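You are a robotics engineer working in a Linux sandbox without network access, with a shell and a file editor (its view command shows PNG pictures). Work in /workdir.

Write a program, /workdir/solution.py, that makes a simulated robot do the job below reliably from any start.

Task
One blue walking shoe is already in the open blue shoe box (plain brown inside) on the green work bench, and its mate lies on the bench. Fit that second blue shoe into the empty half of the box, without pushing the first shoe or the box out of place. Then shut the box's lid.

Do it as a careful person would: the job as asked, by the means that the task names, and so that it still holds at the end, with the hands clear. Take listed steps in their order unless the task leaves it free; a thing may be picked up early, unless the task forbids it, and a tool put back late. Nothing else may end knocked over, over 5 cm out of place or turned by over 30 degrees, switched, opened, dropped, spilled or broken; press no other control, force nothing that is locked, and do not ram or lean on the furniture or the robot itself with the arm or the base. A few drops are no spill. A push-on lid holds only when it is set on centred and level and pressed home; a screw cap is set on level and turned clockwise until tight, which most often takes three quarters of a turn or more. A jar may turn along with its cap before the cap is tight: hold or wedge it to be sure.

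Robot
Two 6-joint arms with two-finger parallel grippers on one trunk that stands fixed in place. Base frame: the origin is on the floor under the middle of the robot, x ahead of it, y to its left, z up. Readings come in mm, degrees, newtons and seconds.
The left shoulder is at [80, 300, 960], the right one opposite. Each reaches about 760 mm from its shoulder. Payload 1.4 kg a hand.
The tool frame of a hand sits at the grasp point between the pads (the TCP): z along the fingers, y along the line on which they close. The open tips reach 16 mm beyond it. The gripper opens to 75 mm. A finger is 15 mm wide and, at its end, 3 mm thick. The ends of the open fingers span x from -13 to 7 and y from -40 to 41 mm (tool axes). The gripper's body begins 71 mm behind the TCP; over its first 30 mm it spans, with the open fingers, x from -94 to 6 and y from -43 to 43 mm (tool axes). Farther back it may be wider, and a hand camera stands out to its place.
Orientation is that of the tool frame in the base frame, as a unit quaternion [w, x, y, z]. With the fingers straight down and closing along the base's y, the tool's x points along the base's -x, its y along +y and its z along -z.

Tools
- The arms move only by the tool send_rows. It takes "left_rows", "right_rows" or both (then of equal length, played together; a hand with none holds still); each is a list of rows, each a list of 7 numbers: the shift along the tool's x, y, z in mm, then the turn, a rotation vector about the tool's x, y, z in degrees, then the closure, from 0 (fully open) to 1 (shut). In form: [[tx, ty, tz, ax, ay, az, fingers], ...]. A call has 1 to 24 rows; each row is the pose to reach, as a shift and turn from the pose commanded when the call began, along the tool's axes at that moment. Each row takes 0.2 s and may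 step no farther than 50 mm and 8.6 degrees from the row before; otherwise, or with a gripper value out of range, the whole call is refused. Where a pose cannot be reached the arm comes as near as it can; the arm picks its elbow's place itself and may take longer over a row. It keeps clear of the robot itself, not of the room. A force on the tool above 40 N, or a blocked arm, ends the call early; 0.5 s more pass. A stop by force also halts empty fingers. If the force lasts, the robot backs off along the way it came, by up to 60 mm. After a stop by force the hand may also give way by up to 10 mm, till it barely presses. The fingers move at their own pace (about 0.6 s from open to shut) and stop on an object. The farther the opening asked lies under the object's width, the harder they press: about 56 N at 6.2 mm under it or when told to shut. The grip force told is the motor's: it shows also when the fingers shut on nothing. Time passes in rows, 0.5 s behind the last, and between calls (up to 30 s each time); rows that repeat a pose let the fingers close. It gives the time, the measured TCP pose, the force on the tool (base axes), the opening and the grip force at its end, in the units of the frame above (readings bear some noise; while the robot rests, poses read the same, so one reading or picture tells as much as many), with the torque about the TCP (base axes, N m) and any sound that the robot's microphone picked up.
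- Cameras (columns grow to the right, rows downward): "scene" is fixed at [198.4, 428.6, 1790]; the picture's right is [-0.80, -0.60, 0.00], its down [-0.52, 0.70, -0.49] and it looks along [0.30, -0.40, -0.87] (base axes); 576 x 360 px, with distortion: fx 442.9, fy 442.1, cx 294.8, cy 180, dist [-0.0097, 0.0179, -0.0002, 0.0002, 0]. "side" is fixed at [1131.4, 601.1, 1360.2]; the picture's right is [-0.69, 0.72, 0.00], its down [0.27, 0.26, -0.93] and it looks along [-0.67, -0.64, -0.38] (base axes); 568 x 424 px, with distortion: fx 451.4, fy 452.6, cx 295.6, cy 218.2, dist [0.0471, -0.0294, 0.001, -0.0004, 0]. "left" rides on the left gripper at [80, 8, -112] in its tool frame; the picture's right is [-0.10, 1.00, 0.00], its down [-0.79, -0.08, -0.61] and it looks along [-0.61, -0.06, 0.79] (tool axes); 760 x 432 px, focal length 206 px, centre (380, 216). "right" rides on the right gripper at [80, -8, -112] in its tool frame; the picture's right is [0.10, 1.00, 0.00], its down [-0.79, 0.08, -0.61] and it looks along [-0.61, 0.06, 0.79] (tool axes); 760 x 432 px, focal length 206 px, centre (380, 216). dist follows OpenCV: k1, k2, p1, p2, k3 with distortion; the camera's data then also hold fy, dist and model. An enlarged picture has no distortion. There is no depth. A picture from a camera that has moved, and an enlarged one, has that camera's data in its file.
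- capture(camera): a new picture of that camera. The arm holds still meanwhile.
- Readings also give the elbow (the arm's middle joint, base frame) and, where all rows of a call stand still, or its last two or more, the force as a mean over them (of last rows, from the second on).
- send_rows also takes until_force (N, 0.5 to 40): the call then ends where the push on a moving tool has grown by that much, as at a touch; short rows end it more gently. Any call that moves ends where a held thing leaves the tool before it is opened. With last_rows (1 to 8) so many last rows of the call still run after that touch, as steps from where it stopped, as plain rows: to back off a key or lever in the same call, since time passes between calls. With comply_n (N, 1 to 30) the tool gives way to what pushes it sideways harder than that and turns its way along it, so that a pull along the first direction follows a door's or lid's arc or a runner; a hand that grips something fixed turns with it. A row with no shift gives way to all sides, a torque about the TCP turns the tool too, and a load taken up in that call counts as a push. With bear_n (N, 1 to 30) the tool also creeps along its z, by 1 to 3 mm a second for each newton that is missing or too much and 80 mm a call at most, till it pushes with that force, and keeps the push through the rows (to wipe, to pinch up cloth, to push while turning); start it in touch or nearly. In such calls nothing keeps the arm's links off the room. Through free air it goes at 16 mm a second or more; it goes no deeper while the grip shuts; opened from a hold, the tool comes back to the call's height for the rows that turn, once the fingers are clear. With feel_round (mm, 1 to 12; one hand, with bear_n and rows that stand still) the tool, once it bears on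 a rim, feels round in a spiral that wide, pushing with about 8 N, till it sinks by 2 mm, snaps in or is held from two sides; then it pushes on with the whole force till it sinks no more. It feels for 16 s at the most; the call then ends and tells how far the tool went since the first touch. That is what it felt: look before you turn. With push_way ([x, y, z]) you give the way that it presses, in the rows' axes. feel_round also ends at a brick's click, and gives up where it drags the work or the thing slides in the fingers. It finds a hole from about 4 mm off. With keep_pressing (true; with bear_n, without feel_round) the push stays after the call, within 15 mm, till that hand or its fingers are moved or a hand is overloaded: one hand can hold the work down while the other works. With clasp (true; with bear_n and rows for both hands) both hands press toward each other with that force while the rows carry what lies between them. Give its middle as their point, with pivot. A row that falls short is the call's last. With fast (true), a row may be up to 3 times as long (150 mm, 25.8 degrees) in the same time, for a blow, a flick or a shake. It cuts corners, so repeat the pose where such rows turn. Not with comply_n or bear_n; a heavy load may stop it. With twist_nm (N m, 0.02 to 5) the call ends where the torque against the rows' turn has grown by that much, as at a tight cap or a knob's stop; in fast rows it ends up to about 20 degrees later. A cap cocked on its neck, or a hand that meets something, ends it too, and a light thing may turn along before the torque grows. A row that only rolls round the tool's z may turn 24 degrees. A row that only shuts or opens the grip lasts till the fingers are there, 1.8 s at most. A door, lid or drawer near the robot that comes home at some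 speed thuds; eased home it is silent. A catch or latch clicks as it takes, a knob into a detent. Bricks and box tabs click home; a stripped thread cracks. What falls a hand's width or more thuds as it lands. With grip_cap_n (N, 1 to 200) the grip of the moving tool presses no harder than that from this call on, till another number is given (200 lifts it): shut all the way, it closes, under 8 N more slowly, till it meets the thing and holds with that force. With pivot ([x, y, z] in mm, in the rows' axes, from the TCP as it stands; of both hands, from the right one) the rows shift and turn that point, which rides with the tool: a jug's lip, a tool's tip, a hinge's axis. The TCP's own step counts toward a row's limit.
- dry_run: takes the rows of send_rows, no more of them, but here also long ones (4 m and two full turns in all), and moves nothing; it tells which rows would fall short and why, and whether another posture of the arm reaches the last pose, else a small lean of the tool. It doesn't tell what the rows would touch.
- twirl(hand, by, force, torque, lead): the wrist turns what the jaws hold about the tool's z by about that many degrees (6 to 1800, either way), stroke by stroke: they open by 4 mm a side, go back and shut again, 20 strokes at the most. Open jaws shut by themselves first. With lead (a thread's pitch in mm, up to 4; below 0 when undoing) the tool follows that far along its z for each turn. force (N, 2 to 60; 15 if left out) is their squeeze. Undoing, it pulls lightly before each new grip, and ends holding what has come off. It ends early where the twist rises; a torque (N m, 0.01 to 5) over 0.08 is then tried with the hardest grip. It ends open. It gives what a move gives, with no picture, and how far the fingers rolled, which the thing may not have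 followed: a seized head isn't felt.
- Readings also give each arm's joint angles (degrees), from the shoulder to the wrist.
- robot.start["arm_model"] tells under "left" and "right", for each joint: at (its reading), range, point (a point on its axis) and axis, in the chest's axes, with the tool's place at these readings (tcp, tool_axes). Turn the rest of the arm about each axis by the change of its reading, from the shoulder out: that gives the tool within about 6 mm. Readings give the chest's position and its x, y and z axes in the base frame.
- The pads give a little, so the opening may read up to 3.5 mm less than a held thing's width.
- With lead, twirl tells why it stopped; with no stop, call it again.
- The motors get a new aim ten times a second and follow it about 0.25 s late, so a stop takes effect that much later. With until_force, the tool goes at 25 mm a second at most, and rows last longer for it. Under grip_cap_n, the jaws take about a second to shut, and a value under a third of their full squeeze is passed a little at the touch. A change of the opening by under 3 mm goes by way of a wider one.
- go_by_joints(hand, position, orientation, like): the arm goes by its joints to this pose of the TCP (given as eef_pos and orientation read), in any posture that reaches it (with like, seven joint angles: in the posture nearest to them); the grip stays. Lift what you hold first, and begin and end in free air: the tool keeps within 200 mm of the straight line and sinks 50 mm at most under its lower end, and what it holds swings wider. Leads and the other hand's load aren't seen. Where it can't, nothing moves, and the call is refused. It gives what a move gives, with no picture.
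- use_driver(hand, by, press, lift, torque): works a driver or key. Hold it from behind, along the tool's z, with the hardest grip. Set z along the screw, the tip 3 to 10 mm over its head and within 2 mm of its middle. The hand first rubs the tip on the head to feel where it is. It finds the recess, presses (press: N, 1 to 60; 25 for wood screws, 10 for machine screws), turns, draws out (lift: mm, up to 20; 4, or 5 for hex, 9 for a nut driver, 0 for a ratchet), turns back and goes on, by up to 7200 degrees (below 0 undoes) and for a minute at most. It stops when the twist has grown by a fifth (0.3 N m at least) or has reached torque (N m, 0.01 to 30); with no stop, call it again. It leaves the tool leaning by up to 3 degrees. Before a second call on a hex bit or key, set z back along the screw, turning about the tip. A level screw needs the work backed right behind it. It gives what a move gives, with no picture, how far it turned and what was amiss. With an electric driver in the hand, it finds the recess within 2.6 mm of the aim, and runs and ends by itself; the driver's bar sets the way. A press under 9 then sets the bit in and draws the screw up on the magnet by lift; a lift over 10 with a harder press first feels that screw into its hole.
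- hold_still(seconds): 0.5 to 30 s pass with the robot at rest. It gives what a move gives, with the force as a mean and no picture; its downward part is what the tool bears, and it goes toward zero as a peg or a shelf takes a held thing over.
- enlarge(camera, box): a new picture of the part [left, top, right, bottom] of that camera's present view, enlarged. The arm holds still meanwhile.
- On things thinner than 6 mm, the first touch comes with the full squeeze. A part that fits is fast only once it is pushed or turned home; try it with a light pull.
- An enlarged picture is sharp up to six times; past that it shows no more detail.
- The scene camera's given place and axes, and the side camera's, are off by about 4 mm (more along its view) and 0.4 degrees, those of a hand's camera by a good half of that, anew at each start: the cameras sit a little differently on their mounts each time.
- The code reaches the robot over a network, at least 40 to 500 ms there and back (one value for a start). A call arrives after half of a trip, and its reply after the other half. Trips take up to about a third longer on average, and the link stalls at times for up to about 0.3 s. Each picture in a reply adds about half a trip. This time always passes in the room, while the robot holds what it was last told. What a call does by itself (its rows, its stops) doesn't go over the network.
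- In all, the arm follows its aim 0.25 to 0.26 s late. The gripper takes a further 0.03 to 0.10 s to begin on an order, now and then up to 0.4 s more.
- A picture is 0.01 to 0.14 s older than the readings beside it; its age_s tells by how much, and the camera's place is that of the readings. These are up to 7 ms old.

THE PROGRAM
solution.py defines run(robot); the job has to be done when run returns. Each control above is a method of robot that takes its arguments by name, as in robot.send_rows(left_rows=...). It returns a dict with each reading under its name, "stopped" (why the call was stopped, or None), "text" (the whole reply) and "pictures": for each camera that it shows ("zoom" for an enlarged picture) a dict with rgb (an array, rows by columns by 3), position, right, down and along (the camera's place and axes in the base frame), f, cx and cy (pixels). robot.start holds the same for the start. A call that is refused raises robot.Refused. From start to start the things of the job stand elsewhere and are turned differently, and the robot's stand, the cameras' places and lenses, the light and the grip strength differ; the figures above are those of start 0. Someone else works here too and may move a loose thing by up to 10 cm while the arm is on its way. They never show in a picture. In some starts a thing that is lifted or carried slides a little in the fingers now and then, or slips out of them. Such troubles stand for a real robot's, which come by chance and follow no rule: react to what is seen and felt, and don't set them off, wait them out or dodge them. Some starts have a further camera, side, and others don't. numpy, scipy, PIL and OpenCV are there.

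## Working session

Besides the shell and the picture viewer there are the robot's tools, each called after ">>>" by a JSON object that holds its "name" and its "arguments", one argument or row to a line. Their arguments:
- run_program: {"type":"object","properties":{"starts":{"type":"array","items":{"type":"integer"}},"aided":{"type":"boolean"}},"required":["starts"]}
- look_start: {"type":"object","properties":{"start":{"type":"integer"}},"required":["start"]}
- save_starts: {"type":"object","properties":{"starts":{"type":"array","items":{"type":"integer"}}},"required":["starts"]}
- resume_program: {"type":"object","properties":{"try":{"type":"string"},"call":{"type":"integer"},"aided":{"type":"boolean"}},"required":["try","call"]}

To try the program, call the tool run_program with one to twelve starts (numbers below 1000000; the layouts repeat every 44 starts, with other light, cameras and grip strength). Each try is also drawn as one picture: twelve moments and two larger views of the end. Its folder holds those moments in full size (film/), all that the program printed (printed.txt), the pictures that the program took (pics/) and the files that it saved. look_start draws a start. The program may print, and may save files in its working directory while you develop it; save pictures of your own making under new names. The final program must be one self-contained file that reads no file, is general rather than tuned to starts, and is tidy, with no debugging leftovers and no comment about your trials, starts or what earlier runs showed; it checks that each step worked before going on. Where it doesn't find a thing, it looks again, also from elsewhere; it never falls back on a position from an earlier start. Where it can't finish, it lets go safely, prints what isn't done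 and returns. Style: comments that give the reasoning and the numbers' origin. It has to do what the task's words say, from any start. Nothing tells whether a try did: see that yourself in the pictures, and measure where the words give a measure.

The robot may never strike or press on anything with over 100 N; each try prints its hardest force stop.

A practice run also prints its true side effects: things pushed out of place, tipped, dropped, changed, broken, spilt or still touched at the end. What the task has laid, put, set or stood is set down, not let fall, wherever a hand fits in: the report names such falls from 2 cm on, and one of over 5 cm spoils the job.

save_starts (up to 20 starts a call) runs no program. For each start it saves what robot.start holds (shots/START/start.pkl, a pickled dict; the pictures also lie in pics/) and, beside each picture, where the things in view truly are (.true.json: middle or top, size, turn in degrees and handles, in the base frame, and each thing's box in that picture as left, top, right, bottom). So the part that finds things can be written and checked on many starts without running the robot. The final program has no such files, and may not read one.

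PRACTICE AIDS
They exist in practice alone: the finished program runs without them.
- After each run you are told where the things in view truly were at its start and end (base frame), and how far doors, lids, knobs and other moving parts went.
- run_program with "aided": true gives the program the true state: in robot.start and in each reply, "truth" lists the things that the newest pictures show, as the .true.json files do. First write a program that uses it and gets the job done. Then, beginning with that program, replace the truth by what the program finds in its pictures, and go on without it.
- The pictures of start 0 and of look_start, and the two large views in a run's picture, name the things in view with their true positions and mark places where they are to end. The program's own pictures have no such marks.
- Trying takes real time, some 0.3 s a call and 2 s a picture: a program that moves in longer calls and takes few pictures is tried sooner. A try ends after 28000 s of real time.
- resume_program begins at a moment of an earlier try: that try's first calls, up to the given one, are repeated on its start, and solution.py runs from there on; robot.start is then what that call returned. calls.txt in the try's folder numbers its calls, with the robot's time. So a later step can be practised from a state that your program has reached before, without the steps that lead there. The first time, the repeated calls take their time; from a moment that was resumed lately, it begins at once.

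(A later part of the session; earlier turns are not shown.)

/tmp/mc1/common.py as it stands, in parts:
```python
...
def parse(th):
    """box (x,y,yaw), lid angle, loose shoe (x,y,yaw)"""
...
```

```bash
cd /workdir/dev; ls ../runs/040_start617845; cat sheet.py; python3 sheet.py 040
```

```text
calls.txt
film
film.png
pics
printed.txt
solution.py
"""sheet.py 022: the scene close-up of each box before its lid was pushed shut"""
import sys,glob,cv2,numpy as np
out=[]
for d in sorted(glob.glob(f'../runs/{sys.argv[1]}_*')):
    P=sorted(glob.glob(d+'/pics/*.png'));hands=[i for i,p in enumerate(P) if 'left' in p or 'right' in p]
    im=cv2.imread(P[hands[-1]-4]);s=min(330/im.shape[1],280/im.shape[0]);im=cv2.resize(im,None,fx=s,fy=s,interpolation=cv2.INTER_AREA)
    c=np.zeros((280,330,3),np.uint8);c[:im.shape[0],:im.shape[1]]=im[:280,:330];cv2.putText(c,d.split('start')[1],(4,20),0,.7,(0,255,255),2);out.append(c)
while len(out)%4: out.append(out[0]*0)
cv2.imwrite('/tmp/sheet_%s.png'%sys.argv[1],np.vstack([np.hstack(out[i:i+4]) for i in range(0,len(out),4)]))
```

View /tmp/sheet_040.png

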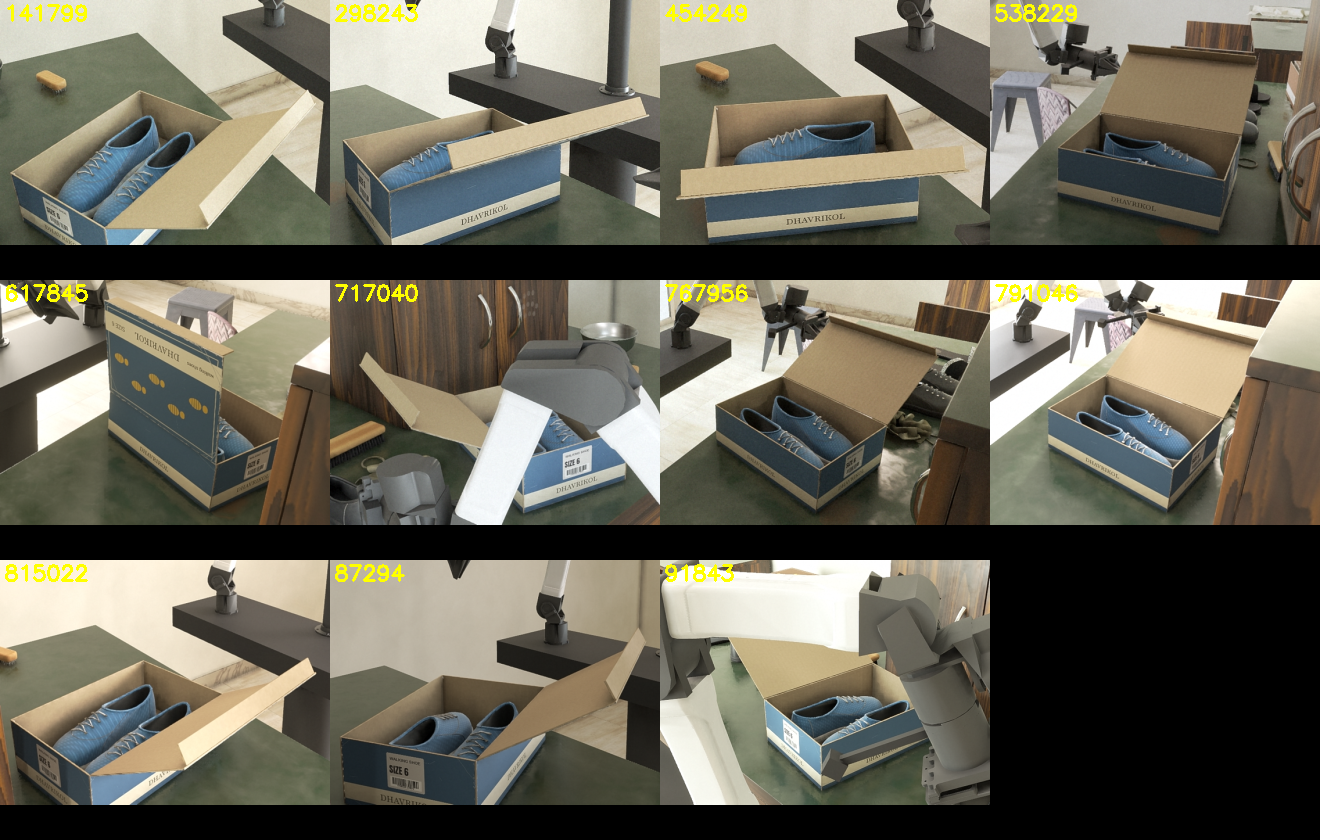

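>>> {"name": "run_program", "arguments": {
  "starts": [672623,845574,654684,522632,433531,359499,260492,353268,119350,829515,434227]
}}

```text
start 672623: the program ran to its end; ended at 344 s after 220 calls; force stops 0; side effects: none; picture: runs/041_start672623/film.png
truly, at the start (base frame, mm): walking shoe middle [492.0, -215.0, 819.0], turned -175.0 degrees; blue shoe box top [583.0, 57.0, 783.0], turned -174.0 degrees; blue shoe box lid middle [606.0, -154.0, 948.0], turned to 150.0 degrees (shut 0.0, open 150.0); sole brush middle [600.0, -393.0, 797.0], turned -70.0 degrees; middle bench drawer middle [456.0, 170.0, 662.0], slid to 0.0 (shut 0.0, open 330.0); olive duster middle [656.0, 284.0, 793.0], its own corners [[718.0, 346.0, 781.0], [599.0, 325.0, 782.0], [599.0, 255.0, 782.0], [720.0, 249.0, 782.0]], 36% lying open; blue shoe box middle [583.0, 57.0, 833.0], turned -174.0 degrees; school shoe middle [671.0, 425.0, 815.0], turned 4.0 degrees; walking shoe middle [586.0, 4.0, 823.0], turned -174.0 degrees; tie of the olive duster middle [755.0, 280.0, 782.0]; school shoe middle [669.0, 535.0, 815.0], turned 4.0 degrees; right small cupboard door middle [824.0, -269.0, 1002.0], turned to 0.0 degrees (shut 0.0, open 112.0); dark shoe brush middle [830.0, 280.0, 799.0], turned -84.0 degrees; left bench drawer middle [456.0, 677.0, 662.0], slid to 0.0 (shut 0.0, open 330.0)
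truly, at the end (base frame, mm): walking shoe middle [576.0, 102.0, 823.0], turned -175.0 degrees; blue shoe box top [583.0, 57.0, 783.0], turned -174.0 degrees; blue shoe box lid middle [582.0, 64.0, 887.0], turned to -0.0 degrees (shut 0.0, open 150.0)
truly, parts that move: blue shoe box lid turns from 0 (shut) to 150 (open) degrees: 150 at the start, -0 to 150 on the way, -0 at the end; middle bench drawer slides from 0 (shut) to 330 (open) mm: 0 at the start, 0 to 0 on the way, 0 at the end; right small cupboard door turns from 0 (shut) to 112 (open) degrees: 0 at the start, 0 to 0 on the way, 0 at the end; left bench drawer slides from 0 (shut) to 330 (open) mm: 0 at the start, 0 to 0 on the way, 0 at the end; left small cupboard door turns from 0 (shut) to 112 (open) degrees: 0 at the start, 0 to 0 on the way, 0 at the end
Done: both shoes are in the box, and its lid is shut.

start 845574: the program ran to its end; ended at 207 s after 143 calls; force stops 0; side effects: none; picture: runs/041_start845574/film.png
truly, at the start (base frame, mm): walking shoe middle [486.0, -366.0, 819.0], turned -14.0 degrees; blue shoe box top [454.0, -122.0, 783.0], turned -90.0 degrees; blue shoe box lid middle [666.0, -122.0, 948.0], turned to 150.0 degrees (shut 0.0, open 150.0); middle bench drawer middle [506.0, 120.0, 662.0], slid to 0.0 (shut 0.0, open 330.0); sole brush middle [549.0, -580.0, 797.0], turned -70.0 degrees; olive duster middle [706.0, 234.0, 793.0], its own corners [[768.0, 296.0, 781.0], [649.0, 275.0, 782.0], [649.0, 205.0, 782.0], [770.0, 199.0, 782.0]], 36% lying open; school shoe middle [721.0, 375.0, 815.0], turned 4.0 degrees; school shoe middle [719.0, 485.0, 815.0], turned 4.0 degrees; right bench drawer middle [506.0, -387.0, 662.0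], slid to 0.0 (shut 0.0, open 330.0); left bench drawer middle [506.0, 627.0, 662.0], slid to 0.0 (shut 0.0, open 330.0); tie of the olive duster middle [805.0, 230.0, 782.0]; blue shoe box middle [454.0, -122.0, 833.0], turned -90.0 degrees; walking shoe middle [507.0, -125.0, 823.0], turned -90.0 degrees
truly, at the end (base frame, mm): walking shoe middle [408.0, -124.0, 823.0], turned 91.0 degrees; blue shoe box lid middle [447.0, -122.0, 887.0], turned to -0.0 degrees (shut 0.0, open 150.0); sole brush middle [549.0, -580.0, 797.0], turned -70.0 degrees
truly, parts that move: blue shoe box lid turns from 0 (shut) to 150 (open) degrees: 150 at the start, -0 to 150 on the way, -0 at the end; middle bench drawer slides from 0 (shut) to 330 (open) mm: 0 at the start, 0 to 0 on the way, 0 at the end; right bench drawer slides from 0 (shut) to 330 (open) mm: 0 at the start, 0 to 0 on the way, 0 at the end; left bench drawer slides from 0 (shut) to 330 (open) mm: 0 at the start, 0 to 0 on the way, 0 at the end; right small cupboard door turns from 0 (shut) to 112 (open) degrees: 0 at the start, 0 to 0 on the way, 0 at the end; left small cupboard door turns from 0 (shut) to 112 (open) degrees: 0 at the start, 0 to 0 on the way, 0 at the end
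Done: both shoes are in the box, and its lid is shut.

start 654684: the program ran to its end; ended at 200 s after 140 calls; force stops 0; side effects: none; picture: runs/041_start654684/film.png
truly, at the start (base frame, mm): walking shoe middle [525.0, -335.0, 819.0], turned -6.0 degrees; blue shoe box top [626.0, 38.0, 783.0], turned 24.0 degrees; blue shoe box lid middle [540.0, 232.0, 948.0], turned to 150.0 degrees (shut 0.0, open 150.0); middle bench drawer middle [506.0, 170.0, 662.0], slid to 0.0 (shut 0.0, open 330.0); right bench drawer middle [506.0, -337.0, 662.0], slid to 0.0 (shut 0.0, open 330.0); sole brush middle [698.0, -530.0, 797.0], turned -70.0 degrees; walking shoe middle [607.0, 87.0, 823.0], turned 24.0 degrees; olive duster middle [706.0, 284.0, 793.0], its own corners [[768.0, 346.0, 781.0], [649.0, 325.0, 782.0], [649.0, 255.0, 782.0], [770.0, 249.0, 782.0]], 36% lying open; blue shoe box middle [626.0, 38.0, 833.0], turned 24.0 degrees; school shoe middle [721.0, 425.0, 815.0], turned 4.0 degrees
truly, at the end (base frame, mm): walking shoe middle [646.0, -7.0, 823.0], turned 24.0 degrees; blue shoe box lid middle [629.0, 32.0, 887.0], turned to -0.0 degrees (shut 0.0, open 150.0)
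truly, parts that move: blue shoe box lid turns from 0 (shut) to 150 (open) degrees: 150 at the start, -0 to 150 on the way, -0 at the end; middle bench drawer slides from 0 (shut) to 330 (open) mm: 0 at the start, 0 to 0 on the way, 0 at the end; right bench drawer slides from 0 (shut) to 330 (open) mm: 0 at the start, 0 to 0 on the way, 0 at the end; right small cupboard door turns from 0 (shut) to 112 (open) degrees: 0 at the start, 0 to 0 on the way, 0 at the end; left small cupboard door turns from 0 (shut) to 112 (open) degrees: 0 at the start, 0 to 0 on the way, 0 at the end
Done: both shoes are in the box, and its lid is shut.

start 522632: the program ran to its end; ended at 399 s after 231 calls; force stops 0; side effects: none; picture: runs/041_start522632/film.png
truly, at the start (base frame, mm): walking shoe middle [576.0, -236.0, 819.0], turned -118.0 degrees; blue shoe box top [645.0, 181.0, 783.0], turned 142.0 degrees; blue shoe box lid middle [514.0, 14.0, 948.0], turned to 150.0 degrees (shut 0.0, open 150.0); walking shoe middle [610.0, 141.0, 823.0], turned 142.0 degrees; blue shoe box middle [645.0, 181.0, 833.0], turned 142.0 degrees; middle bench drawer middle [656.0, 320.0, 662.0], slid to 0.0 (shut 0.0, open 330.0); right bench drawer middle [656.0, -187.0, 662.0], slid to 0.0 (shut 0.0, open 330.0); sole brush middle [754.0, -380.0, 797.0], turned -70.0 degrees
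truly, at the end (base frame, mm): walking shoe middle [671.0, 229.0, 823.0], turned -37.0 degrees; blue shoe box lid middle [649.0, 186.0, 887.0], turned to -0.0 degrees (shut 0.0, open 150.0)
truly, parts that move: blue shoe box lid turns from 0 (shut) to 150 (open) degrees: 150 at the start, -0 to 150 on the way, -0 at the end; middle bench drawer slides from 0 (shut) to 330 (open) mm: 0 at the start, 0 to 0 on the way, 0 at the end; right bench drawer slides from 0 (shut) to 330 (open) mm: 0 at the start, 0 to 0 on the way, 0 at the end; right small cupboard door turns from 0 (shut) to 112 (open) degrees: 0 at the start, 0 to 0 on the way, 0 at the end; left small cupboard door turns from 0 (shut) to 112 (open) degrees: 0 at the start, 0 to 0 on the way, 0 at the end
Done: both shoes are in the box, and its lid is shut.

start 433531: the program ran to its end; ended at 268 s after 173 calls; force stops 0; side effects: none; picture: runs/041_start433531/film.png
truly, at the start (base frame, mm): walking shoe middle [391.0, -462.0, 819.0], turned 80.0 degrees; blue shoe box lid middle [508.0, -213.0, 948.0], turned to 150.0 degrees (shut 0.0, open 150.0); right bench drawer middle [506.0, -387.0, 662.0], slid to 0.0 (shut 0.0, open 330.0); sole brush middle [586.0, -580.0, 797.0], turned -70.0 degrees; middle bench drawer middle [506.0, 120.0, 662.0], slid to 0.0 (shut 0.0, open 330.0); olive duster middle [706.0, 234.0, 793.0], its own corners [[768.0, 296.0, 781.0], [649.0, 275.0, 782.0], [649.0, 205.0, 782.0], [770.0, 199.0, 782.0]], 36% lying open; blue shoe box middle [515.0, -1.0, 833.0], turned 178.0 degrees; school shoe middle [721.0, 375.0, 815.0], turned 4.0 degrees; walking shoe middle [510.0, -54.0, 823.0], turned 178.0 degrees; school shoe middle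 [719.0, 485.0, 815.0], turned 4.0 degrees; left bench drawer middle [506.0, 627.0, 662.0], slid to 0.0 (shut 0.0, open 330.0); tie of the olive duster middle [805.0, 230.0, 782.0]
truly, at the end (base frame, mm): walking shoe middle [514.0, 48.0, 823.0], turned 177.0 degrees; blue shoe box lid middle [515.0, 6.0, 887.0], turned to -0.0 degrees (shut 0.0, open 150.0)
truly, parts that move: blue shoe box lid turns from 0 (shut) to 150 (open) degrees: 150 at the start, -0 to 150 on the way, -0 at the end; right bench drawer slides from 0 (shut) to 330 (open) mm: 0 at the start, 0 to 0 on the way, 0 at the end; middle bench drawer slides from 0 (shut) to 330 (open) mm: 0 at the start, 0 to 0 on the way, 0 at the end; left bench drawer slides from 0 (shut) to 330 (open) mm: 0 at the start, 0 to 0 on the way, 0 at the end; right small cupboard door turns from 0 (shut) to 112 (open) degrees: 0 at the start, 0 to 0 on the way, 0 at the end; left small cupboard door turns from 0 (shut) to 112 (open) degrees: 0 at the start, 0 to 0 on the way, 0 at the end
Looking again: the right arm did not get there (stopped in row 7 (right hand): the held thing left the tool; the commanded pose is now the measured one).
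Done: both shoes are in the box, and its lid is shut.

start 359499: the program ran to its end; ended at 238 s after 173 calls; force stops 0; side effects: none; picture: runs/041_start359499/film.png
truly, at the start (base frame, mm): walking shoe middle [516.0, -425.0, 819.0], turned -71.0 degrees; blue shoe box top [649.0, -139.0, 783.0], turned -175.0 degrees; blue shoe box lid middle [666.0, -351.0, 948.0], turned to 150.0 degrees (shut 0.0, open 150.0); middle bench drawer middle [506.0, 170.0, 662.0], slid to 0.0 (shut 0.0, open 330.0); olive duster middle [706.0, 284.0, 793.0], its own corners [[768.0, 346.0, 781.0], [649.0, 325.0, 782.0], [649.0, 255.0, 782.0], [770.0, 249.0, 782.0]], 36% lying open; school shoe middle [721.0, 425.0, 815.0], turned 4.0 degrees; school shoe middle [719.0, 535.0, 815.0], turned 4.0 degrees; sole brush middle [650.0, -636.0, 797.0], turned -70.0 degrees; tie of the olive duster middle [805.0, 280.0, 782.0]; right bench drawer middle [506.0, -337.0, 662.0], slid to 0.0 (shut 0.0, open 330.0); left bench drawer middle [506.0, 677.0, 662.0], slid to 0.0 (shut 0.0, open 330.0)
truly, at the end (base frame, mm): walking shoe middle [639.0, -90.0, 823.0], turned 6.0 degrees; blue shoe box lid middle [648.0, -132.0, 887.0], turned to -0.0 degrees (shut 0.0, open 150.0)
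truly, parts that move: blue shoe box lid turns from 0 (shut) to 150 (open) degrees: 150 at the start, -0 to 150 on the way, -0 at the end; middle bench drawer slides from 0 (shut) to 330 (open) mm: 0 at the start, 0 to 0 on the way, 0 at the end; right bench drawer slides from 0 (shut) to 330 (open) mm: 0 at the start, 0 to 0 on the way, 0 at the end; left bench drawer slides from 0 (shut) to 330 (open) mm: 0 at the start, 0 to 0 on the way, 0 at the end; right small cupboard door turns from 0 (shut) to 112 (open) degrees: 0 at the start, 0 to 0 on the way, 0 at the end; left small cupboard door turns from 0 (shut) to 112 (open) degrees: 0 at the start, 0 to 0 on the way, 0 at the end
Done: both shoes are in the box, and its lid is shut.

start 260492: the program ran to its end; ended at 306 s after 165 calls; force stops 0; side effects: none; picture: runs/041_start260492/film.png
truly, at the start (base frame, mm): walking shoe middle [438.0, -221.0, 819.0], turned 5.0 degrees; blue shoe box top [567.0, 56.0, 783.0], turned -29.0 degrees; blue shoe box lid middle [671.0, 241.0, 948.0], turned to 150.0 degrees (shut 0.0, open 150.0); right bench drawer middle [506.0, -287.0, 662.0], slid to 0.0 (shut 0.0, open 330.0); middle bench drawer middle [506.0, 220.0, 662.0], slid to 0.0 (shut 0.0, open 330.0); sole brush middle [593.0, -480.0, 797.0], turned -70.0 degrees; walking shoe middle [595.0, 100.0, 823.0], turned -29.0 degrees; blue shoe box middle [567.0, 56.0, 833.0], turned -29.0 degrees; olive duster middle [706.0, 334.0, 793.0], its own corners [[768.0, 396.0, 781.0], [649.0, 375.0, 782.0], [649.0, 305.0, 782.0], [770.0, 299.0, 782.0]], 36% lying open; school shoe middle [721.0, 475.0, 815.0], turned 4.0 degrees; school shoe middle [719.0, 585.0, 815.0], turned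 4.0 degrees
truly, at the end (base frame, mm): walking shoe middle [539.0, 19.0, 823.0], turned -30.0 degrees; blue shoe box lid middle [564.0, 50.0, 887.0], turned to -0.0 degrees (shut 0.0, open 150.0)
truly, parts that move: blue shoe box lid turns from 0 (shut) to 150 (open) degrees: 150 at the start, -0 to 150 on the way, -0 at the end; right bench drawer slides from 0 (shut) to 330 (open) mm: 0 at the start, 0 to 0 on the way, 0 at the end; middle bench drawer slides from 0 (shut) to 330 (open) mm: 0 at the start, 0 to 0 on the way, 0 at the end; left small cupboard door turns from 0 (shut) to 112 (open) degrees: 0 at the start, 0 to 0 on the way, 0 at the end; left bench drawer slides from 0 (shut) to 330 (open) mm: 0 at the start, 0 to 0 on the way, 0 at the end
Looking again: the right arm did not get there (stopped in row 1 (right hand): the held thing left the tool; the commanded pose is now the measured one).
Done: both shoes are in the box, and its lid is shut.

start 353268: the program ran to its end; ended at 394 s after 242 calls; force stops 0; side effects: none; picture: runs/041_start353268/film.png
truly, at the start (base frame, mm): walking shoe middle [435.0, -261.0, 819.0], turned -148.0 degrees; blue shoe box lid middle [627.0, -186.0, 948.0], turned to 150.0 degrees (shut 0.0, open 150.0); middle bench drawer middle [506.0, 170.0, 662.0], slid to 0.0 (shut 0.0, open 330.0); right bench drawer middle [506.0, -337.0, 662.0], slid to 0.0 (shut 0.0, open 330.0); olive duster middle [706.0, 284.0, 793.0], its own corners [[768.0, 346.0, 781.0], [649.0, 325.0, 782.0], [649.0, 255.0, 782.0], [770.0, 249.0, 782.0]], 36% lying open; blue shoe box middle [597.0, 24.0, 833.0], turned -172.0 degrees; school shoe middle [721.0, 425.0, 815.0], turned 4.0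 degrees; sole brush middle [650.0, -431.0, 797.0], turned -70.0 degrees; walking shoe middle [602.0, -29.0, 823.0], turned -172.0 degrees; school shoe middle [719.0, 535.0, 815.0], turned 4.0 degrees; tie of the olive duster middle [805.0, 280.0, 782.0]
truly, at the end (base frame, mm): walking shoe middle [594.0, 71.0, 823.0], turned 9.0 degrees; blue shoe box lid middle [596.0, 31.0, 887.0], turned to -0.0 degrees (shut 0.0, open 150.0)
truly, parts that move: blue shoe box lid turns from 0 (shut) to 150 (open) degrees: 150 at the start, -0 to 150 on the way, -0 at the end; middle bench drawer slides from 0 (shut) to 330 (open) mm: 0 at the start, 0 to 0 on the way, 0 at the end; right bench drawer slides from 0 (shut) to 330 (open) mm: 0 at the start, 0 to 0 on the way, 0 at the end; right small cupboard door turns from 0 (shut) to 112 (open) degrees: 0 at the start, 0 to 0 on the way, 0 at the end; left small cupboard door turns from 0 (shut) to 112 (open) degrees: 0 at the start, 0 to 0 on the way, 0 at the end
Looking again: the shoe is no longer where it was.
Done: both shoes are in the box, and its lid is shut.

start 119350: the program ran to its end; ended at 207 s after 144 calls; force stops 0; side effects: none; picture: runs/041_start119350/film.png
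truly, at the start (base frame, mm): walking shoe middle [461.0, -394.0, 819.0], turned 99.0 degrees; blue shoe box top [604.0, -46.0, 783.0], turned 46.0 degrees; blue shoe box lid middle [452.0, 102.0, 948.0], turned to 150.0 degrees (shut 0.0, open 150.0); middle bench drawer middle [506.0, 220.0, 662.0], slid to 0.0 (shut 0.0, open 330.0); olive duster middle [706.0, 334.0, 793.0], its own corners [[768.0, 396.0, 781.0], [649.0, 375.0, 782.0], [649.0, 305.0, 782.0], [770.0, 299.0, 782.0]], 36% lying open; walking shoe middle [568.0, -7.0, 823.0], turned 46.0 degrees; sole brush middle [650.0, -570.0, 797.0], turned -70.0 degrees; school shoe middle [721.0, 475.0, 815.0], turned 4.0 degrees; blue shoe box middle [604.0, -46.0, 833.0], turned 46.0 degrees; tie of the olive duster middle [805.0, 330.0, 782.0]; right bench drawer middle [506.0, -287.0, 662.0], slid to 0.0 (shut 0.0, open 330.0); school shoe middle [719.0, 585.0, 815.0], turned 4.0 degrees
truly, at the end (base frame, mm): walking shoe middle [639.0, -89.0, 823.0], turned -134.0 degrees; blue shoe box top [604.0, -46.0, 783.0], turned 46.0 degrees; blue shoe box lid middle [609.0, -51.0, 887.0], turned to -0.0 degrees (shut 0.0, open 150.0)
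truly, parts that move: blue shoe box lid turns from 0 (shut) to 150 (open) degrees: 150 at the start, -0 to 150 on the way, -0 at the end; middle bench drawer slides from 0 (shut) to 330 (open) mm: 0 at the start, 0 to 0 on the way, 0 at the end; right bench drawer slides from 0 (shut) to 330 (open) mm: 0 at the start, 0 to 0 on the way, 0 at the end; right small cupboard door turns from 0 (shut) to 112 (open) degrees: 0 at the start, 0 to 0 on the way, 0 at the end; left small cupboard door turns from 0 (shut) to 112 (open) degrees: 0 at the start, 0 to 0 on the way, 0 at the end; left bench drawer slides from 0 (shut) to 330 (open) mm: 0 at the start, 0 to 0 on the way, 0 at the end
Done: both shoes are in the box, and its lid is shut.

start 829515: the program ran to its end; ended at 229 s after 141 calls; force stops 0; side effects: none; picture: runs/041_start829515/film.png
truly, at the start (base frame, mm): walking shoe middle [426.0, -399.0, 819.0], turned 58.0 degrees; blue shoe box top [606.0, 35.0, 783.0], turned 174.0 degrees; blue shoe box lid middle [582.0, -176.0, 948.0], turned to 150.0 degrees (shut 0.0, open 150.0); right bench drawer middle [506.0, -337.0, 662.0], slid to 0.0 (shut 0.0, open 330.0); middle bench drawer middle [506.0, 170.0, 662.0], slid to 0.0 (shut 0.0, open 330.0); sole brush middle [588.0, -530.0, 797.0], turned -70.0 degrees; olive duster middle [706.0, 284.0, 793.0], its own corners [[768.0, 346.0, 781.0], [649.0, 325.0, 782.0], [649.0, 255.0, 782.0], [770.0, 249.0, 782.0]], 36% lying open; blue shoe box middle [606.0, 35.0, 833.0], turned 174.0 degrees; walking shoe middle [597.0, -17.0, 823.0], turned 174.0 degrees; school shoe middle [721.0, 425.0, 815.0], turned 4.0 degrees; school shoe middle [719.0, 535.0, 815.0], turned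 4.0 degrees; tie of the olive duster middle [805.0, 280.0, 782.0]; left bench drawer middle [506.0, 677.0, 662.0], slid to 0.0 (shut 0.0, open 330.0)
truly, at the end (base frame, mm): walking shoe middle [605.0, 90.0, 823.0], turned -3.0 degrees; blue shoe box lid middle [607.0, 42.0, 887.0], turned to -0.0 degrees (shut 0.0, open 150.0); sole brush middle [588.0, -530.0, 797.0], turned -70.0 degrees
truly, parts that move: blue shoe box lid turns from 0 (shut) to 150 (open) degrees: 150 at the start, -0 to 150 on the way, -0 at the end; right bench drawer slides from 0 (shut) to 330 (open) mm: 0 at the start, 0 to 0 on the way, 0 at the end; middle bench drawer slides from 0 (shut) to 330 (open) mm: 0 at the start, 0 to 0 on the way, 0 at the end; left bench drawer slides from 0 (shut) to 330 (open) mm: 0 at the start, 0 to 0 on the way, 0 at the end; right small cupboard door turns from 0 (shut) to 112 (open) degrees: 0 at the start, 0 to 0 on the way, 0 at the end; left small cupboard door turns from 0 (shut) to 112 (open) degrees: 0 at the start, 0 to 0 on the way, 0 at the end
Done: both shoes are in the box, and its lid is shut.

start 434227: the program ran to its end; ended at 254 s after 159 calls; force stops 0; side effects: none; picture: runs/041_start434227/film.png
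truly, at the start (base frame, mm): walking shoe middle [502.0, -224.0, 819.0], turned -12.0 degrees; blue shoe box top [608.0, 77.0, 783.0], turned -7.0 degrees; blue shoe box lid middle [634.0, 288.0, 948.0], turned to 150.0 degrees (shut 0.0, open 150.0); sole brush middle [600.0, -357.0, 797.0], turned -70.0 degrees; right bench drawer middle [456.0, -287.0, 662.0], slid to 0.0 (shut 0.0, open 330.0); middle bench drawer middle [456.0, 220.0, 662.0], slid to 0.0 (shut 0.0, open 330.0); olive duster middle [656.0, 334.0, 793.0], its own corners [[718.0, 396.0, 781.0], [599.0, 375.0, 782.0], [599.0, 305.0, 782.0], [720.0, 299.0, 782.0]], 36% lying open; walking shoe middle [617.0, 129.0, 823.0], turned -7.0 degrees; blue shoe box middle [608.0, 77.0, 833.0], turned -7.0 degrees; school shoe middle [671.0, 475.0, 815.0], turned 4.0 degrees; steel water bowl middle [780.0, -505.0, 813.0], turned -90.0 degrees
truly, at the end (base frame, mm): walking shoe middle [596.0, 32.0, 823.0], turned -7.0 degrees; blue shoe box lid middle [607.0, 70.0, 887.0], turned to -0.0 degrees (shut 0.0, open 150.0)
truly, parts that move: blue shoe box lid turns from 0 (shut) to 150 (open) degrees: 150 at the start, -0 to 150 on the way, -0 at the end; right bench drawer slides from 0 (shut) to 330 (open) mm: 0 at the start, 0 to 0 on the way, 0 at the end; middle bench drawer slides from 0 (shut) to 330 (open) mm: 0 at the start, 0 to 0 on the way, 0 at the end; right small cupboard door turns from 0 (shut) to 112 (open) degrees: 0 at the start, 0 to 0 on the way, 0 at the end; left small cupboard door turns from 0 (shut) to 112 (open) degrees: 0 at the start, 0 to 0 on the way, 0 at the end; left bench drawer slides from 0 (shut) to 330 (open) mm: 0 at the start, 0 to 0 on the way, 0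 at the end
Looking again: the shoe is no longer where it was.
Done: both shoes are in the box, and its lid is shut.
```

```bash
cd /workdir; md5sum solution.py dev/cand_040.py; wc -l solution.py; python -c "import ast;ast.parse(open('solution.py').read())"; grep -n -E "open\(|pickle|truth|imwrite|\.save\(|savez" solution.py | head
```

```text
b72813aa050bea9afff9f39ec50e55b9  solution.py
b72813aa050bea9afff9f39ec50e55b9  dev/cand_040.py
1840 solution.py
```

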